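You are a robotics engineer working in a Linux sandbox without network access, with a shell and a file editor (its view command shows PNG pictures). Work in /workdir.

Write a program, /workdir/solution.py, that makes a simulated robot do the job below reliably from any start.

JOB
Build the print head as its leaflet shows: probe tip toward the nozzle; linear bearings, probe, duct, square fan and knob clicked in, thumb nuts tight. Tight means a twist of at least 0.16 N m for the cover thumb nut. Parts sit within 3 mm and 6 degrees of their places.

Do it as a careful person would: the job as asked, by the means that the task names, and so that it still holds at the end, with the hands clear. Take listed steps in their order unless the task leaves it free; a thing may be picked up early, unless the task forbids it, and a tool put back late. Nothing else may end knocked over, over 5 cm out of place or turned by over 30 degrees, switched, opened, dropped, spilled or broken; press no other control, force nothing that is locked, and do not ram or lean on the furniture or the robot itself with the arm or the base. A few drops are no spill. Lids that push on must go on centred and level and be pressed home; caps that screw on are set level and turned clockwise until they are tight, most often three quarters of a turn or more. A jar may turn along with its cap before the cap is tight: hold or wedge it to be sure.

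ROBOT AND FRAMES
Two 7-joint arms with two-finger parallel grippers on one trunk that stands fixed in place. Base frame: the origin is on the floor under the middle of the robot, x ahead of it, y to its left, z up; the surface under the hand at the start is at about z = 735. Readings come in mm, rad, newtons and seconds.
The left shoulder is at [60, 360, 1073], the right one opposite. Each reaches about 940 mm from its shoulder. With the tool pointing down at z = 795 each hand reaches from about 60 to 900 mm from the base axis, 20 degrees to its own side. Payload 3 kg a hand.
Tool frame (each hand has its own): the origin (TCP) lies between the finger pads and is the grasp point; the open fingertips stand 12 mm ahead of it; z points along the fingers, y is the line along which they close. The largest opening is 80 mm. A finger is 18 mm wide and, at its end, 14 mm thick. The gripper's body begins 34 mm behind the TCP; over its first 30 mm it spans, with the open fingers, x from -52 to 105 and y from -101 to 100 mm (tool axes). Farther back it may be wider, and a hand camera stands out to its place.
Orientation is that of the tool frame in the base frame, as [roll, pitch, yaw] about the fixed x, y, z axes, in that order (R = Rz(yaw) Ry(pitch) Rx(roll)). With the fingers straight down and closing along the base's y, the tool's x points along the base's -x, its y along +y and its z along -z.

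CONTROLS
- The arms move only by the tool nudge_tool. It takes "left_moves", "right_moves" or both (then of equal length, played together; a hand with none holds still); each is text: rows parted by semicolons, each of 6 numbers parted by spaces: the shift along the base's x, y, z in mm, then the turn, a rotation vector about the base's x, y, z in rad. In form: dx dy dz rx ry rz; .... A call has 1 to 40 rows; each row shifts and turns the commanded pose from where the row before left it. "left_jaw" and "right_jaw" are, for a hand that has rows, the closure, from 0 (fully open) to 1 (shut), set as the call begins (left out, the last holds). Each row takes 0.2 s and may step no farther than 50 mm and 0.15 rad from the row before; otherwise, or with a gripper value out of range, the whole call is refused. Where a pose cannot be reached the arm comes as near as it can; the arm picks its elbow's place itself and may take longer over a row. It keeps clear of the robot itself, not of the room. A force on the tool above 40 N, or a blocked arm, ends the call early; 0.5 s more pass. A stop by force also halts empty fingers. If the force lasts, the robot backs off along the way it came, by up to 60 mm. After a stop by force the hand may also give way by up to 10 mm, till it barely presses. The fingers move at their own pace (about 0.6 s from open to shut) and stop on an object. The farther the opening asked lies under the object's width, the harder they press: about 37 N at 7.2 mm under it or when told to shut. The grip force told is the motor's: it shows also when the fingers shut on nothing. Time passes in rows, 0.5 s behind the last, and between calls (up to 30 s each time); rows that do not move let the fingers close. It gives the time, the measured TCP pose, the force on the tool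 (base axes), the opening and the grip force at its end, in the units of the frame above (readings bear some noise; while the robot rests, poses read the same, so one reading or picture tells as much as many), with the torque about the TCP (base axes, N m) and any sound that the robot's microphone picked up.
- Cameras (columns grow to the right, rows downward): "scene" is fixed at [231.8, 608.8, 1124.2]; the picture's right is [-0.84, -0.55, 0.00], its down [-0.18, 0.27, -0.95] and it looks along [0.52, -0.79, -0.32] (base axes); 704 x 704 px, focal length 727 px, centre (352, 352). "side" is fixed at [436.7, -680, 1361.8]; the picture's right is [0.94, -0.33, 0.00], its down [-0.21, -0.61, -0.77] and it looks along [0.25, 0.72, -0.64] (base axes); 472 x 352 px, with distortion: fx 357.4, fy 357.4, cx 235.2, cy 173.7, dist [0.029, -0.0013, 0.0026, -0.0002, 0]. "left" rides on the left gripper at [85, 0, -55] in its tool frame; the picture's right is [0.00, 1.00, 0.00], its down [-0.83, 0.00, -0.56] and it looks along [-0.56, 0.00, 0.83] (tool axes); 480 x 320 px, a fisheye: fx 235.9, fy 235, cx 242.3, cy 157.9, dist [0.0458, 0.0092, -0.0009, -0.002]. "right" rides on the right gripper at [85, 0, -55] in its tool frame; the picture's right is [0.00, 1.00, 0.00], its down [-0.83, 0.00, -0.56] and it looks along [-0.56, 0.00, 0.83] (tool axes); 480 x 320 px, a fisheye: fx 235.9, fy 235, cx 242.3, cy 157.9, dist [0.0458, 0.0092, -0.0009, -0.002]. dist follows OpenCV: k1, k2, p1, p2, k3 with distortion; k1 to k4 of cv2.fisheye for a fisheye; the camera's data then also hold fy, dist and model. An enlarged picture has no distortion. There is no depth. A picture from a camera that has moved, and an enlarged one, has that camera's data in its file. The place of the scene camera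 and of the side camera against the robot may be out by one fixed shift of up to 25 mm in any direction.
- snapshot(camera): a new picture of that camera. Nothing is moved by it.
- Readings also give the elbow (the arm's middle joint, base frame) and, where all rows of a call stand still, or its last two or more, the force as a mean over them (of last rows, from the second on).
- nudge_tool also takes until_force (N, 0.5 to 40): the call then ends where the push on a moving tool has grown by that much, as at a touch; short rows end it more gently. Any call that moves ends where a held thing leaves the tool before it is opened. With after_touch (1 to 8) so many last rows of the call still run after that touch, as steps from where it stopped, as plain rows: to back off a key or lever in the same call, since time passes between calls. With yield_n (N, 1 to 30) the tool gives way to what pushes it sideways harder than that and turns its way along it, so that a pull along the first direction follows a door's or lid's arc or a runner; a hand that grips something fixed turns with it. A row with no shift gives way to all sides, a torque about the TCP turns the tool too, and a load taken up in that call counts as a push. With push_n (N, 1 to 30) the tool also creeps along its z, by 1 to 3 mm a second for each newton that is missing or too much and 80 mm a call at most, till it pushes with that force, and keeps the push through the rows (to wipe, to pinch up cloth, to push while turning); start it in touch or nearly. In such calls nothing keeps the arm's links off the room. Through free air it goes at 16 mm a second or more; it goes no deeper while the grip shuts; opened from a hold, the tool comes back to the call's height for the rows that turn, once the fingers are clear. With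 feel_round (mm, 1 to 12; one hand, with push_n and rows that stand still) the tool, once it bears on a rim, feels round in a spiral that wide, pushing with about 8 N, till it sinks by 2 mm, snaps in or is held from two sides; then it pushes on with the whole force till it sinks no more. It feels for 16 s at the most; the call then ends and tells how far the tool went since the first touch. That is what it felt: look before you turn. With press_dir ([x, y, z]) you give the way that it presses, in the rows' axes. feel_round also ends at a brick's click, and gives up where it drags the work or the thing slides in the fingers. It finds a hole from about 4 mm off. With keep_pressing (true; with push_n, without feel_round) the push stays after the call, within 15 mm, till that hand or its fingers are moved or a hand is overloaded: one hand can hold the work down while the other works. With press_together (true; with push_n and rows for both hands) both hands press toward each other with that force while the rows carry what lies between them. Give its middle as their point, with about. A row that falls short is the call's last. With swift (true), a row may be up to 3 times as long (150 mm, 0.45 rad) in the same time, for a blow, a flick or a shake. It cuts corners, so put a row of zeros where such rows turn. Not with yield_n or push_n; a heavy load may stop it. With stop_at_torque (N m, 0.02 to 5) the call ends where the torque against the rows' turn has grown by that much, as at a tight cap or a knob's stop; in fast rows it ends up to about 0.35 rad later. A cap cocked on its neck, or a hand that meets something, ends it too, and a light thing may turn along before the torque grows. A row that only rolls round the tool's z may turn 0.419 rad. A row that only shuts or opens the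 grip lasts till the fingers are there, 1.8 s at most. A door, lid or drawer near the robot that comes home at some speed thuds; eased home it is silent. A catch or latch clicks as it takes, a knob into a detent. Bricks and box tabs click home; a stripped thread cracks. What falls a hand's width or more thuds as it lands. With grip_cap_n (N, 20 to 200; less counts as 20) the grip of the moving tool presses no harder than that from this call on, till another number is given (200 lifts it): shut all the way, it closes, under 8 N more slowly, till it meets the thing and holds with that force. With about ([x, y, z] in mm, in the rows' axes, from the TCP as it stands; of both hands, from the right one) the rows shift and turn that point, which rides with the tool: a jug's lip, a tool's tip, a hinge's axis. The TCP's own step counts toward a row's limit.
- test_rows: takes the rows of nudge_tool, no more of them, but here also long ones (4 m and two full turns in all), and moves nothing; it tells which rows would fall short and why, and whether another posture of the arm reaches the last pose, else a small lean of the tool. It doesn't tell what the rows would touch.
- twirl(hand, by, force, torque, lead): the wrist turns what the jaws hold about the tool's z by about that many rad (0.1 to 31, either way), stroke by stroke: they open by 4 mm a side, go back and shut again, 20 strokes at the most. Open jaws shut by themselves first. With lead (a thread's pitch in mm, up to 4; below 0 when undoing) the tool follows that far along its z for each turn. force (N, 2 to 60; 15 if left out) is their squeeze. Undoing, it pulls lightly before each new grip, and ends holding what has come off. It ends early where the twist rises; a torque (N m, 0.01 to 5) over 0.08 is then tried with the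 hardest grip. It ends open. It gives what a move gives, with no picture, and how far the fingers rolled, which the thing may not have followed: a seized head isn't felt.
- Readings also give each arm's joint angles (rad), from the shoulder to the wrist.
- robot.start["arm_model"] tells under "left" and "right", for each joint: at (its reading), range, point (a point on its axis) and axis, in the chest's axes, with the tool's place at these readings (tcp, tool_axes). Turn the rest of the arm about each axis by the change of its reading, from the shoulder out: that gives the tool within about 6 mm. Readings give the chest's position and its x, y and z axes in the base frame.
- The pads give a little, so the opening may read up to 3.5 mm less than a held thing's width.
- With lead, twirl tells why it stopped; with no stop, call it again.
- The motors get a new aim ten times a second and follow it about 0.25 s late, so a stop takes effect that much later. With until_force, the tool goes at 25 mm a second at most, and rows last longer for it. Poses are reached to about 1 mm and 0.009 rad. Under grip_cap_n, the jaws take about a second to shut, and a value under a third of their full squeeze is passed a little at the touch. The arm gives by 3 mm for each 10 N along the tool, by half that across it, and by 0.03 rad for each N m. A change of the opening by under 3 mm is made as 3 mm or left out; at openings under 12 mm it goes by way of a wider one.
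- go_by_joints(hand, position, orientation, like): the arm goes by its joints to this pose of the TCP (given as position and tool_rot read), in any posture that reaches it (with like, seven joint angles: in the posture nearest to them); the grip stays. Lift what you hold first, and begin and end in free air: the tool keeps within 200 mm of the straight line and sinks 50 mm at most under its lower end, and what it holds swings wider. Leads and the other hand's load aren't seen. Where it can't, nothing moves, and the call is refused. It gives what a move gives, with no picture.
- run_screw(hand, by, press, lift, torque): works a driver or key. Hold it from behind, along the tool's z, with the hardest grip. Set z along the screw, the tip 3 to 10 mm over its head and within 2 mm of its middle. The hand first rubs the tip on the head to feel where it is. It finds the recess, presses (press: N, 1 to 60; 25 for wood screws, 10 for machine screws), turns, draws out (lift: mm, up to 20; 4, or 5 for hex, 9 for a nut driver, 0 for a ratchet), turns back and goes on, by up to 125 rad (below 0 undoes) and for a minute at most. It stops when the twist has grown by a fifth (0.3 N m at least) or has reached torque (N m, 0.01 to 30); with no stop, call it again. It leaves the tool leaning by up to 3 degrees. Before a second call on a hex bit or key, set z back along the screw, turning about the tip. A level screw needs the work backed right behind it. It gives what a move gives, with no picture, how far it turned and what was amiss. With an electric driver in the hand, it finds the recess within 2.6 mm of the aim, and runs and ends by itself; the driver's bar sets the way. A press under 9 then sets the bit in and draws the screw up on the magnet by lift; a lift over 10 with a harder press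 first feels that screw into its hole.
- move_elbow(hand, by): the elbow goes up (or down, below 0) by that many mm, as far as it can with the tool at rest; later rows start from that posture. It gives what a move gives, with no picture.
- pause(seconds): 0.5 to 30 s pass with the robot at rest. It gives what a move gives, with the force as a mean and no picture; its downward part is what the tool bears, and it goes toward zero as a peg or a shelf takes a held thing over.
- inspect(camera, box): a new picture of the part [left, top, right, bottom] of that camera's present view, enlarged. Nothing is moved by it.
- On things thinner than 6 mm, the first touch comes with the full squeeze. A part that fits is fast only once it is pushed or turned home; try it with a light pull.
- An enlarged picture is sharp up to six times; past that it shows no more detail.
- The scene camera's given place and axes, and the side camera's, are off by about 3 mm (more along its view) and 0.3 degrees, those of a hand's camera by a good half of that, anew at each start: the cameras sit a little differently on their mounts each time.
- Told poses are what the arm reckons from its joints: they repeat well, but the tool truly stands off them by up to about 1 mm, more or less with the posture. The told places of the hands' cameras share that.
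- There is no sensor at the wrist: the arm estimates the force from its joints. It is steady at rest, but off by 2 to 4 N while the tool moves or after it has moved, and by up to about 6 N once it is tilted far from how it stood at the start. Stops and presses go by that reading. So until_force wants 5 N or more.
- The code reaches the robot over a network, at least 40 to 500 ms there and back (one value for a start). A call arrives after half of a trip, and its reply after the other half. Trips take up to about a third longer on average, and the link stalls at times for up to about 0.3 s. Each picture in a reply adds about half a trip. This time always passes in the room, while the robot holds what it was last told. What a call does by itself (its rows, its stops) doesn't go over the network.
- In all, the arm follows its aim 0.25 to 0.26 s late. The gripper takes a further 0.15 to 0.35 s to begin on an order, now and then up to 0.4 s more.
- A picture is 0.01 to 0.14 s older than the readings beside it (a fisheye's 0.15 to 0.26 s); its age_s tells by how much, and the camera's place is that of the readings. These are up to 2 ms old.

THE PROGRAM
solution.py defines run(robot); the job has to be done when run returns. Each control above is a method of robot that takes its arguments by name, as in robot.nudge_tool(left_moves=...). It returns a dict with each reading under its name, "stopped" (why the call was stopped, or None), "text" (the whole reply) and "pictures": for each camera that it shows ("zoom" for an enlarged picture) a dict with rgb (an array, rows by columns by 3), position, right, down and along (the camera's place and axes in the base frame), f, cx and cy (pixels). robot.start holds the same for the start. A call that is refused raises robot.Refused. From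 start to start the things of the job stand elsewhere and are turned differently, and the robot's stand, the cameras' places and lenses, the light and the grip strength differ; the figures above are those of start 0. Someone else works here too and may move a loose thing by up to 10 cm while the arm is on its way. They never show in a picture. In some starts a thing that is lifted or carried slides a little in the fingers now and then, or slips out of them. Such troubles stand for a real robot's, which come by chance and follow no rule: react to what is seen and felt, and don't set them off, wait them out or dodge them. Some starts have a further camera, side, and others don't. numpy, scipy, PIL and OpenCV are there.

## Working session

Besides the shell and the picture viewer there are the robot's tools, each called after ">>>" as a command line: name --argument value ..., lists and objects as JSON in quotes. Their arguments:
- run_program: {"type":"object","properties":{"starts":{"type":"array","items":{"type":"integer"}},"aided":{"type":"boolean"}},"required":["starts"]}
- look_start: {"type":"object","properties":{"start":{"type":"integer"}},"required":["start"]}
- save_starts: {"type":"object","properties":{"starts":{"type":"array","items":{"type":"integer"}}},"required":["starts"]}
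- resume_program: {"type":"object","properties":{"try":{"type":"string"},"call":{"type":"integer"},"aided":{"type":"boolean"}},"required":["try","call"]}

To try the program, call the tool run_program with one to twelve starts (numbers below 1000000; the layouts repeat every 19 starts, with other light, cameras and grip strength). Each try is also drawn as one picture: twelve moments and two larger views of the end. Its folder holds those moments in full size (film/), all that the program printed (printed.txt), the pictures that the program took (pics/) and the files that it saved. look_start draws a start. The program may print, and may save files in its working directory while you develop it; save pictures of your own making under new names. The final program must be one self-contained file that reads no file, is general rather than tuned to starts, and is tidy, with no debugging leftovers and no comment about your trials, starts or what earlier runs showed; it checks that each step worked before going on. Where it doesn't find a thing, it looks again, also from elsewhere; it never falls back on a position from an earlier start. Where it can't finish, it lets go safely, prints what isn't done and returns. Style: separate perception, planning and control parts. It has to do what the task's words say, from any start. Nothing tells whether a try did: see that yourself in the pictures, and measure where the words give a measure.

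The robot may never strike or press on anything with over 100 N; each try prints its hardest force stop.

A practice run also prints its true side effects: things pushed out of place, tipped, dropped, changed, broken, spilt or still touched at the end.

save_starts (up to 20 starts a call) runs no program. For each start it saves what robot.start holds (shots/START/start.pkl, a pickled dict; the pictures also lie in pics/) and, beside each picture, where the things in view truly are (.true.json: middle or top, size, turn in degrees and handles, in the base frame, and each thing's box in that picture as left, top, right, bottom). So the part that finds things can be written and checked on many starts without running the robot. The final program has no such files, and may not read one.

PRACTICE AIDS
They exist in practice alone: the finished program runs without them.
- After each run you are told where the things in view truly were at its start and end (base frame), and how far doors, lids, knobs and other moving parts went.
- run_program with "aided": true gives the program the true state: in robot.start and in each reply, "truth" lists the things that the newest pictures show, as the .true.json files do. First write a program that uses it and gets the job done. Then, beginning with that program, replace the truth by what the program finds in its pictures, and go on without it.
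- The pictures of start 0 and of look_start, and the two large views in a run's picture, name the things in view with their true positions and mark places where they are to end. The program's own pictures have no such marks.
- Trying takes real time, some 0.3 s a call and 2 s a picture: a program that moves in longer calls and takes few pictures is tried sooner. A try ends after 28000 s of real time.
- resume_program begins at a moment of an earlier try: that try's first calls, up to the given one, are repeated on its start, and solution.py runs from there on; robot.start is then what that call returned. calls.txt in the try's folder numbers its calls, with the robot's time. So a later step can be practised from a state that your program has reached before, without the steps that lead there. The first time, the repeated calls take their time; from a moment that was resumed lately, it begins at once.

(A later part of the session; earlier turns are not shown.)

```bash
cd /workdir && cat src/60_build.py; cat dev/x_log.py dev/replay.py dev/t17.py
```

```text
CLEAR_HEIGHT = 78.0     # over the table, at which a part passes over all of the carriage
CLICK_FORCE = 32.0
TIGHT_TWIST = 0.16      # N m
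FREE_RUN = 11 * np.pi   # a nut has a good six turns of thread, and surely runs free for this much of them
NUT_OPENING = 32.0
POKES = [(0.0, 0.0), (0.0, 0.0), *circle(1.1, sides=4), *circle(1.7, sides=8)[1::2]]


@dataclass
class Load:
    """The part in the hand."""
    part: Sighting
    hold: Hold
    gripped: np.ndarray     # its pose in the tool's frame as it was gripped, or after it last slid
    held: np.ndarray        # and as it was last seen


class Builder(Scout):
    """Takes the parts, puts them on the carriage and checks each."""

    def __init__(self, robot):
        super().__init__(robot)
        self.load = None
        self.delivered = False      # whether the present step's part has been let go at its seat
        self.turned = 0.0           # how far it has been screwed on
        self.doubts = []

    def prepare(self):
        for side in self.arms:
            self.persist(self.calibrate, side)
        self.persist(self.survey)

    def build(self):
        self.prepare()
        for seat in self.bench.open_seats():
            self.planner.failed.clear()
            self.delivered = False
            self.persist(self.mount, seat, tries=8)
            self.bench.seated.append(seat)

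    def persist(self, step, *arguments, tries=3):
        for left in reversed(range(tries)):
            try:
                return step(*arguments)
            except (Trouble, self.robot.Refused) as trouble:
                if not left:
                    raise Trouble(trouble) from None
                print(f'Trying again: {trouble}')
                with suppress(Trouble, self.robot.Refused):
                    self.recover()
                    if isinstance(trouble, CarriageLost):
                        self.find_carriage()

    def recover(self):
        """Lifts the hand clear, and looks for its part if that has slipped out."""
        arm = self.arm
        lost = self.load if not arm.is_holding else None
        if lost:
            self.load = None
        if not self.load:
            arm.open(arm.opening + 6)
        arm.rise(max(10, TABLE_Z + 120 - arm.aim[2, 3]))
        arm.unwind()
        if lost and lost.part.kind is CARRIAGE:
            self.find_carriage()
        elif lost:
            arm.open(FULL_OPENING)
            self.seek(lost.part.kind, arm.tool[:3, 3])

    def finish(self):
        """Lays down what is still held and clears the hands away."""
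        for step in (self.recover, self.lay_aside) if self.load else ():
            with suppress(Trouble, self.robot.Refused):
                step()
        for arm in sorted(self.arms.values(), key=lambda arm: arm is not self.arm):
            with suppress(Trouble):
                self.persist(self.park, arm)

    # ----- taking, carrying and laying down

    def take(self, part, carry):
        self.use(carry.side)
        self.planner.failed.append((carry.side, carry.hold))
        arm, kind, grip = self.arm, part.kind, carry.hold.grip
        to_tool = carry.take.twin @ carry.hold.tool
        self.travel(arm.reach.overlook(arm.mount, part.pose @ to_tool, part.middle), FULL_OPENING)
        high = arm.look(part.middle, kind.shape.radius + 18)
        seen = sight(high, kind, apply(part.pose, cue_of(kind)[0]))
        self.follow(part, seen.pose, seen.score)

        tool = part.pose @ to_tool
        hover = shifted(tool, (TABLE_Z + kind.shape.high[2] + 20 - tool[2, 3]) * UP)
        arm.go(shifted(hover, max(10, TABLE_Z + 85 - hover[2, 3]) * UP), opening=grip.width + TAKE_PLAYS[0])
        if arm.lower(hover, 12, 5):
            raise Trouble(f'something is in the way over the {kind.name}')
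        low = arm.look(part.middle, kind.shape.radius + 8)
        T = fit_lying([high, low], kind, part.pose, 0.6, 0.05 if kind.axis else 1.0)
        self.follow(part, T, score(low, kind.shape, T))

        tool = part.pose @ to_tool
        if carry.take.play != TAKE_PLAYS[0]:
            arm.open(grip.width + carry.take.play)
        arm.lower(tool, 10, 4)
        if arm.tool[2, 3] > tool[2, 3] + 3.5:
            raise Trouble(f'the fingers met something at the {kind.name}')
        arm.open(0)
        if abs(arm.opening - (grip.width - 0.9)) > 2.2:
            raise Trouble(f'the fingers did not close on the {kind.name} as they should')
        miss = (inverse(arm.tool) @ tool)[:3, 3]
        held = shifted(inverse(carry.hold.tool), miss * (1, 0, 1))
        self.load = Load(part, carry.hold, held, held)
        if part in self.bench.loose:
            self.bench.loose.remove(part)
        arm.rise(20)

    def follow(self, part, T, merit):
        """Takes a fresh pose for a part. If the part has gone or moved much, it has to be planned for anew."""
        T, before = part.kind.like(T, part.pose), part.pose
        if merit > LIKELY - 0.07:
            part.pose = T
            if gap_between(T, before) < 6 and angle_between(T, before) < 0.15:
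                return
        elif part.kind is not CARRIAGE:
            self.bench.loose.remove(part)
            self.arm.rise(TABLE_Z + 100 - self.arm.aim[2, 3])
            self.arm.open(FULL_OPENING)
            self.seek(part.kind, part.middle)
        if part.kind is CARRIAGE:
            self.find_carriage()
        raise Trouble(f'the {part.kind.name} is not where it was seen')

    def carry_to(self, goal):
        load = self.load
        self.travel(goal, load=apply(load.held, load.part.kind.shape.corners), but=load.part)
        self.check_load()

    def check_load(self):
        """Looks how the part sits in the fingers."""
        arm, load = self.arm, self.load
        kind = load.part.kind
        if not arm.is_holding:
            raise Trouble(f'the {kind.name} slipped out of the fingers')
        if kind is not CARRIAGE:
            view = arm.look(apply(arm.tool @ load.held, kind.shape.middle), kind.shape.radius + 9)
            load.held, _ = fit_held(view, kind, load.hold.grip, arm.tool, load.gripped)
            if gap_between(load.held, load.gripped) > 1.5:
                load.gripped = load.held

    def lay_down(self, target, stance):
        arm, load = self.arm, self.load
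        self.carry_to(shifted(target @ stance.twin @ inverse(load.held), 25 * UP))
        tool = target @ stance.twin @ inverse(load.held)
        arm.go(shifted(tool, 22 * UP))
        arm.lower(shifted(tool, -4 * UP), 8, 2)
        if arm.tool[2, 3] > tool[2, 3] + 6:
            self.bench.clutter = np.r_[self.bench.clutter, target[None, :3, 3]]
            raise Trouble(f'there is no room to lay the {load.part.kind.name} down')
        arm.open(load.hold.grip.width + stance.play)
        self.load = None
        if load.part.kind is CARRIAGE:
            self.bench.carriage = target
        else:
            self.bench.loose.append(Sighting(load.part.kind, target, 1.0, views=2))
        arm.rise(load.part.kind.shape.high[2] + 20)

    def lay_aside(self):
        """Lays the held part on a free place."""
        _, target, carry = self.planner.relay(self.load.part, {(self.arm.side, self.load.hold): Stance(np.eye(4), 0, 0)})
        if carry:
            self.lay_down(target, carry.put)
        else:
            self.lay_down(self.load.part.kind.like(self.load.part.pose, self.arm.tool @ self.load.held), Stance(np.eye(4), PUT_PLAY, 0))

    def shift(self, part, target, carry):
        """Moves a thing to another place on the table."""
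        if carry is None:
            raise Trouble(f'there is no way to move the {part.kind.name}')
        self.take(part, carry)
        self.lay_down(target, carry.put)

    def bring_near(self):
        """Brings the carriage to where both arms reach all of it."""
        target = self.planner.handy_pose()
        if target is None:
            return
        for part in self.planner.in_the_way(target):
            keep_off = apply(target, outer_points(CARRIAGE.shape))
            self.shift(part, *self.planner.relay(part, self.planner.takes(part), keep_off=keep_off)[1:])
        carriage = Sighting(CARRIAGE, self.bench.carriage)
        self.shift(carriage, target, self.planner.carry_to_table(carriage, target))

    # ----- mounting

    def mount(self, seat):
        if not self.delivered:
            if self.load and self.load.part.kind is not seat.kind:
                self.lay_aside()
            if not self.load:
                self.fetch(seat)
            self.insert(seat)
        self.fasten(seat)

    def fetch(self, seat):
        """Takes up the part for a seat, by way of a free place if no one hold serves at both ends."""
        planner = self.planner
        if not self.bench.seated and planner.stretch(self.bench.carriage[:3, 3]) > 0.2:
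            self.bring_near()
        part = self.locate(seat.kind)
        carry = planner.carry_to_seat(part, seat)
        if carry is None or carry.cost > 4:
            cost, target, first_leg = planner.relay(part, planner.takes(part), seat)
            if carry is None or cost + 1.5 < carry.cost:
                self.shift(part, target, first_leg)
                part = self.bench.loose[-1]
                carry = planner.carry_to_seat(part, seat)
        if carry is None:
            raise Trouble(f'no arm can bring the {seat.kind.name} to its seat')
        self.take(part, carry)

    def view_seat(self, seat, radius):
        """A picture of the carriage round a seat, past the held part."""
        arm = self.arm
        middle = (apply(self.bench.carriage, seat.place) + seat.entry * UP + arm.tool[:3, 3]) / 2
        return arm.look(middle, radius, self.bench.mounted() + [(seat.kind.shape, arm.tool @ self.load.held)])

    def follow_carriage(self, views, reaches=(4, 3, 2, 1.4, 1.0, 0.7, 0.5)):
        T = fit_flat(views, CARRIAGE.shape, self.bench.carriage, reaches)
        if score(views[-1], CARRIAGE.shape, T) < 0.5:
            raise CarriageLost('the carriage is not where it was')
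        self.bench.carriage = T

    def insert(self, seat):
        """Lowers the held part into its seat, feeling round if it will not go in, and lets go."""
        arm, load = self.arm, self.load
        stance = self.planner.puts(load.part, seat).get((arm.side, load.hold))
        if stance is None:
            self.lay_aside()
            raise Trouble(f'the {seat.kind.name} has to be held another way')

        def tool_at(height, offset=(0, 0)):
            return self.bench.carriage @ shifted(seat.pose, (*offset, height)) @ stance.twin @ inverse(load.held)

        self.carry_to(tool_at(max(seat.entry + 35, CLEAR_HEIGHT - seat.place[2])))
        views = [self.view_seat(seat, 75)]
        self.follow_carriage(views)
        for offset in POKES:
            if hand_clearance(tool_at(seat.slide + 2), arm.opening, self.bench.obstacles()) < -0.5:
                break
            arm.go(tool_at(seat.entry + 5), step=20)
            self.follow_carriage(views + [self.view_seat(seat, 60)], (2, 1.4, 1.0, 0.7, 0.5))
            self.check_load()
            views = []
            arm.sounds.clear()
            arm.settle(tool_at(seat.entry + 2.5, offset))
            arm.lower(tool_at(seat.slide or -6, offset), 12)
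            depth = (tool_at(seat.entry) - arm.tool)[2, 3]
            if depth > min(3, seat.entry / 2) or self.heard_click or not arm.is_holding:
                if seat.fixing == 'clicks' and not seat.slide and not self.heard_click and arm.is_holding:
                    arm.lower(shifted(arm.aim, -14 * UP), CLICK_FORCE, 1)
                arm.open(load.hold.grip.width + PUT_PLAY)
                self.load, self.delivered, self.turned = None, True, 0.0
                return
            arm.rise(5)
        arm.rise(TABLE_Z + 120 - arm.aim[2, 3])
        self.lay_aside()
        raise Trouble(f'the {seat.kind.name} did not go in as it was held')

    @property
    def heard_click(self):
        return any('snap' in sound or 'click' in sound for sound in self.arm.sounds)

    def fasten(self, seat):
        """Checks a part that has been let go at its seat, and presses or screws it home."""
        tight = seat.fixing == 'screws' and self.screw(seat)
        for presses in range(3):
            height = self.height_in_seat(seat)
            if height < 1.8 and (seat.fixing != 'clicks' or self.heard_click or presses == 2):
                break
            if presses == 2 or seat.fixing == 'screws':
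                raise Trouble(f'the {seat.kind.name} stands {height:.1f} mm over its seat')
            self.press(seat)
        if seat.fixing == 'clicks' and not self.heard_click:
            self.doubts.append(f'the {seat.kind.name} is in place, but no click was heard')
        if seat.fixing == 'screws' and not tight:
            self.doubts.append(f'a {seat.kind.name} is down, but its twist was not felt to reach {TIGHT_TWIST} N m')

    def height_in_seat(self, seat):
        """How far the part still stands over its seat. It is in trouble if it is not there at all."""
        arm, bench = self.arm, self.bench
        arm.rise(TABLE_Z + max(CLEAR_HEIGHT + 12, seat.place[2] + seat.entry + 55) - arm.aim[2, 3])
        arm.open(FULL_OPENING)
        view = arm.look(apply(bench.carriage, seat.place), 70, bench.mounted() + [(seat.kind.shape, bench.carriage @ seat.pose)])
        self.follow_carriage([view])
        view.blockers[-1] = (CARRIAGE.shape, bench.carriage)
        target = bench.carriage @ seat.pose
        part = fit_seated([view], seat.kind, target)
        error = inverse(target) @ part.pose
        if part.score < LIKELY - 0.07 or np.hypot(*error[:2, 3]) > 2.6 or abs(yaw_of(error)) > 0.09:
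            self.delivered = False
            self.seek(seat.kind, target[:3, 3])
            raise Trouble(f'the {seat.kind.name} is not in its seat')
        return error[2, 3]

    def press(self, seat):
        """Presses on the middle of a part with shut fingers."""
        arm, target = self.arm, self.bench.carriage @ seat.pose
        points = apply(target, outer_points(seat.kind.shape))
        top = np.append(target[:2, 3], round_about(points, target[:3, 3], 9)[:, 2].max(initial=0))
        goal, cost = self.planner.upright_at(arm.side, top, arm.heading, np.r_[self.bench.obstacles(), points])
        if cost == np.inf:
            raise Trouble(f'there is no room to press the {seat.kind.name} home')
        arm.go(shifted(goal, (arm.aim - goal)[2, 3] * UP), shifted(goal, (seat.entry + 4) * UP), opening=0, step=20)
        arm.lower(shifted(goal, -15 * UP), CLICK_FORCE if seat.fixing == 'clicks' else 10, 1)

    # ----- screwing

    def screw(self, seat):
        """Runs a nut down and tightens it, until the carriage begins to turn along. Tells whether it felt tight."""
        arm, point = self.arm, self.over_nut(seat)
        first, last = self.planner.stroke(arm.side, point, NUT_OPENING)
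        if first - last < 1.2:
            raise Trouble('there is no room to turn the thumb nut')
        arm.open(NUT_OPENING)
        upright = tool_pose(point, np.clip(arm.heading, last, first))
        arm.go(shifted(upright, max(0.0, (arm.aim - upright)[2, 3]) * UP))
        arm.lower(upright, 12, 4)
        readings, drags = [], 0
        while self.turned < 2 * FREE_RUN and drags < 3:
            if arm.heading < last + 0.5 or (arm.tool - arm.aim)[2, 3] < 3:
                self.bear_on_nut(seat, first)
            readings.append(self.turn_nut(min(max(FREE_RUN - self.turned, 0.25), arm.heading - last - 0.2)))
            dragged = self.carriage_turn(seat) > 0.04
            if dragged or np.mean(readings[-4:]) - np.median(readings) > TIGHT_TWIST:
                twist = np.mean([self.turn_nut(0.035) for _ in range(5)]) - np.median(readings)
                drags += self.carriage_turn(seat) > 0.04
                if twist > TIGHT_TWIST:
                    break
        else:
            twist = 0.0
        arm.roll(self.over_nut(seat), arm.heading, NUT_OPENING)
        return twist > TIGHT_TWIST

    def over_nut(self, seat):
        return apply(self.bench.carriage, seat.place) + 18.5 * UP

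    def bear_on_nut(self, seat, heading):
        """Grips a nut afresh and bears down on it, which keeps the carriage from turning along."""
        arm, point = self.arm, self.over_nut(seat)
        arm.roll(point, arm.heading, NUT_OPENING)
        arm.roll(point, heading)
        arm.open(0)
        if abs(arm.opening - NUT.grips[0].width) > 2.5:
            raise Trouble('the fingers did not close on the thumb nut')
        arm.roll(point - np.clip(0.17 * arm.squeeze, 4, 6) * UP, heading)

    def turn_nut(self, angle):
        """Turns the nut on; gives the reading of the twist."""
        self.arm.roll(self.arm.aim[:3, 3], self.arm.heading - angle)
        self.turned += angle
        return self.arm.twist

    def carriage_turn(self, seat):
        """How far the carriage has turned along with a nut since the last look."""
        bench, pivot = self.bench, apply(self.bench.carriage, seat.place)
        view = self.arm.look(pivot - 30 * UP, 90, [(NUT.shape, bench.carriage @ seat.pose)])
        before, shape = bench.carriage, bench.head().shape
        T = fit_swivelled(view, shape, before, pivot)
        if score(view, shape, T) < LIKELY:
            self.turned = max(self.turned, FREE_RUN)
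            raise CarriageLost('the carriage has turned away')
        bench.carriage = T
        return wrap(yaw_of(before) - yaw_of(T))


def run(robot):
    builder = Builder(robot)
    try:
        builder.build()
    except Trouble as trouble:
        print(f'Gave up: {trouble}')
    builder.finish()
    missing = [seat.kind.name for seat in builder.bench.open_seats()]
    print('Not mounted: ' + ', '.join(missing) if missing else 'The print head is built.')
    for doubt in builder.doubts:
        print(f'In doubt: {doubt}')


import pickle,time,sys,traceback,io
np.set_printoptions(precision=1,suppress=True,linewidth=200)
LOG=[]; SPY=None; FLOG=open('log.txt','w')
NAMES={'bed probe':'probe','linear bearing':'bearing','air duct':'duct','round blower':'blower','extruder motor':'motor','extruder cover':'cover','cover thumb nut':'thumb nut','feed knob':'knob','head carriage':'carriage'}
KIND={k.name:k for k in KINDS+(CARRIAGE,)}
_print=print
def say(*a): _print(SPY.n,*a,file=FLOG,flush=True)
def print(*a,**k):
    if k: return _print(*a,**k)
    _print(SPY.n,*[str(x)[:170] for x in a]); say('!!',*a)
def true_pose(e):
    k=KIND[NAMES.get(e['name'],e['name'])]
    return k,level_pose(*e['centre'],np.radians(e['yaw']))@pose(-k.shape.middle)
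class Spy:
    def __init__(s,r): s.r=r; s.start=r.start; s.Refused=r.Refused; s.n=0; s.f=open('calls2.txt','w')
    def __getattr__(s,name):
        def call(**k):
            try: o=getattr(s.r,name)(**k)
            finally: s.n+=1
            for p in (o.get('pictures') or {}).values(): p['n']=s.n
            side='left' if 'left_moves' in k or k.get('hand')=='left' else 'right'
            if f'{side}_position' in o:
                kk={a[-7:]:(b.count(';')+1 if 'moves' in a else round(float(b),2) if isinstance(b,float) else b) for a,b in k.items()}
                extra=[l for l in o['text'].split('\n') if not l.startswith(('left_','right_','time_s','chest')) and 'joints allow' not in l]
                print(s.n,'t%.0f'%o['time_s'],name[:5],side[0],kk,o[side+'_position'],'F',o[side+'_force'],'Mz',o[side+'_moment'][2],'w',o[side+'_grip_width'],o[side+'_gripper_force'],'q',np.array(o[side+'_joint angles'])[[0,1,2,6]],'|',' '.join(extra).replace(': the force on the tool changed by as much as was asked; the commanded pose now lies on the row\'s line, as far along as the tool got','')[:400],file=s.f,flush=True)
            else: print(s.n,name,k.get('camera'),file=s.f,flush=True)
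            return o
        return call
_vinit=View.__init__
def _init(self,picture,*a,**k):
    _vinit(self,picture,*a,**k); self.meta={q:v for q,v in picture.items() if q!='rgb'}
View.__init__=_init
def d6(A,B):
    D=inverse(A)@B; return '%s%s'%(D[:3,3],np.degrees(turn_between(np.eye(4),D)))
def plain(x):
    if isinstance(x,View): return dict(view=x.meta,err=inverse(x.told)@x.camera,told=x.told,blockers=plain(x.blockers),usual=x.usual_table)
    if isinstance(x,Shape): return ('shape',next((q.name for q in KIND.values() if q.shape is x),None) or (len(x.solids)>20 and 'head') or int(round(2*abs(x.corners[:,1][x.corners[:,2]>11]).min())))
    if isinstance(x,Kind): return ('kind',x.name)
    if isinstance(x,Grip): return ('grip',vars(x))
    if isinstance(x,Seat): return ('seat',SEATS.index(x))
    if isinstance(x,Sighting): return ('sighting',x.kind.name,x.pose.copy(),x.score,x.views)
    if isinstance(x,Bench): return ('bench',x.carriage,plain(x.seated),plain(x.loose),x.clutter,x.ground)
    if isinstance(x,(list,tuple)): return [plain(y) for y in x]
    return x
DEPTH=[0]
def record(name,tell):
    f=globals()[name]
    def g(*a):
        if DEPTH[0]: return f(*a)
        args=plain(a); DEPTH[0]+=1
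        try: r=f(*a); t=tell(r,*a)
        finally: DEPTH[0]-=1
        LOG.append((SPY.n,name,args,plain(r)))
        if t: say(name,t)
        return r
    globals()[name]=g
record('sightings',lambda r,v,k:None)
record('sight',lambda r,v,k,*a:'%s %.2f %s'%(k.name,r.score,r.middle))
record('sight_carriage',lambda r,*a:'%.2f %s'%(r.score,r.pose[:3,3]))
record('calibrate',lambda r,*a:'%s %s'%(d6(np.eye(4),r[0]),r[1][:3,3]))
record('fit_lying',lambda r,vs,k,T,*a:'%s %.2f'%(d6(T,r),score(vs[-1],k.shape,r)))
record('fit_flat',lambda r,vs,sh,T,*a:'%s %.2f'%(d6(T,r),score(vs[-1],sh,r)))
record('fit_swivelled',lambda r,v,sh,T,*a:'%s %.2f'%(d6(T,r),score(v,sh,r)))
record('fit_held',lambda r,v,k,g,tool,held,*a:'%s %.2f'%(d6(np.eye(4),r[0]@inverse(held)),r[1]))
record('fit_seated',lambda r,vs,k,T,*a:'%s %.2f'%(d6(T,r.pose),r.score))
record('clutter_in',lambda r,*a:len(r))
def trace(name,tell,after=None):
    f=getattr(Builder,name)
    def g(self,*a):
        if tell: say('>',name,tell(self,*a))
        r=f(self,*a)
        if after: say('<',name,after(self,r))
        return r
    setattr(Builder,name,g)
def _mount(b,seat):
    LOG.append((SPY.n,'mount',plain([seat,b.bench]),{s:(a.mount_error,a.usual_table,a.aim,a.mount) for s,a in b.arms.items()}))
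    pickle.dump(LOG,open('log.pkl','wb')); return '======== '+seat.kind.name
trace('mount',_mount)
trace('take',lambda b,p,c:'%s %s %.2f v%d %s g%d f%d lean %.2f play %d cost %.1f'%(p.kind.name,p.middle,p.score,p.views,c.side,p.kind.grips.index(c.hold.grip),c.hold.flipped,c.hold.lean,c.take.play,c.cost),lambda b,r:b.arm.opening)
trace('lay_down',lambda b,T,s:T[:3,3]); trace('press',lambda b,s:'',lambda b,r:b.arm.sounds)
trace('turn_nut',None,lambda b,r:'%.2f %.2f push %.1f'%(b.turned,r,(b.arm.tool-b.arm.aim)[2,3])); trace('screw',lambda b,s:'',lambda b,r:r)
_lower=Arm.lower
def _lw(self,goal,force,*a):
    r=_lower(self,goal,force,*a); say('lower',force,r,(self.tool-goal)[:3,3],self.sounds); return r
Arm.lower=_lw
_run=run
def run(robot):
    global SPY
    SPY=Spy(robot); t0=time.time()
    try: _run(SPY)
    except Exception: traceback.print_exc(file=sys.stdout)
    pickle.dump(LOG,open('log.pkl','wb')); _print('real %.0f cpu %.0f'%(time.time()-t0,time.process_time()))
from common import *
import json
class Run:
    def __init__(s,name):
        s.dir=glob.glob('/workdir/runs/%s'%name)[0]; s.log=pickle.load(open(s.dir+'/log.pkl','rb')); s.cache={}
        s.start=int(s.dir.split('start')[1])
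    def rgb(s,n):
        fs=sorted((f for f in glob.glob(s.dir+'/pics/*.png') if '/000_' not in f[len(s.dir):]),key=lambda f:int(os.path.basename(f).split('_')[0]))
        ns=[int(l.split()[0]) for l in open(s.dir+'/calls2.txt') if ' inspe' in l or ' snaps' in l]
        return cv2.imread(fs[ns.index(n)-len(ns)])[...,::-1]
    def un(s,x):
        if isinstance(x,dict) and 'view' in x:
            p=dict(x['view']); p['rgb']=s.rgb(p['n']); v=View(p,x['err'],s.un(x['blockers']),x['told'],x['usual']); v.n=p['n']; return v
        if isinstance(x,tuple) and len(x) and isinstance(x[0],str):
            t=x[0]
            if t=='shape': return KIND.get(x[1],CARRIAGE).shape if isinstance(x[1],str) else hand_shape(x[1])
            if t=='kind': return KIND.get(x[1])
            if t=='grip': return Grip(**x[1])
            if t=='seat': return SEATS[x[1]]
            if t=='sighting': return Sighting(KIND.get(x[1]),*x[2:])
            if t=='bench': return Bench(x[1],s.un(x[2]),s.un(x[3]),*x[4:])
        if isinstance(x,list): return [s.un(y) for y in x]
        return x
    def find(s,name,lo=0,hi=10**9): return [e for e in s.log if e[1]==name and lo<=e[0]<=hi]
    def get(s,name,n,k=0):
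        e=s.find(name,n,n)[k]; return s.un(e[2]),s.un(e[3])
    def reaches(s):
        st=pickle.load(open('/workdir/shots/%d/start.pkl'%(s.start%19),'rb'))
        return {side:Reach(pose(st['chest position'],np.array(st['chest axes']).T),st['arm_model'][side]) for side in ('left','right')}
def plan_map(bench,z=0.6):
    im=np.full((int(1000*z),int(1300*z),3),255,np.uint8)
    px=lambda p:np.c_[(650-p[:,1])*z,(1100-p[:,0])*z].round().astype(int)
    c=bench.clutter[np.argsort(bench.clutter[:,2])]
    for p,h in zip(px(c),c[:,2]-TABLE_Z):
        cv2.circle(im,tuple(map(int,p)),2,tuple(int(v) for v in cv2.applyColorMap(np.uint8([[min(255,max(h,0))]]),cv2.COLORMAP_JET)[0,0,::-1]),-1)
    for name,sh,T in [('',CARRIAGE.shape,bench.carriage)]+[(p.kind.name[:4]+'%d'%p.views,p.kind.shape,p.pose) for p in bench.loose]:
        q=px(apply(T,sh.corners)); cv2.polylines(im,[cv2.convexHull(q.astype(np.int32))],True,(0,0,0),1); cv2.putText(im,name,tuple(map(int,q.max(0))),0,0.35,(0,0,0),1)
    return im
from replay import *
r=Run('025_start6'); ims=[]
for e in r.find('sightings',0,64):
    if e[2][1][1]!='bearing': continue
    v,k=r.un(e[2])
    if v.shows(np.array([[456,130,742.],[536,85,742]]),15).all() and len(ims)<2: ims+=[label(draw(v,[]),'%d noise %.2f'%(e[0],v.noise)),np.uint8(255*np.dstack([v.colours['table'],v.colours['metal'],v.colours['vivid']]))]; print(v.table_colour,v.usual_table)
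e=r.find('sight',159,159)[0]; a,res=r.un(e[2]),r.un(e[3]); v=a[0]; print(res.score,v.noise,v.table_colour)
ims+=[draw(v,[(BEARING.shape,res.pose)]),np.uint8(255*np.dstack([v.colours['table'],v.colours['metal'],v.colours['vivid']]))]
grid(ims,4,'/workdir/pics/a.png')
```

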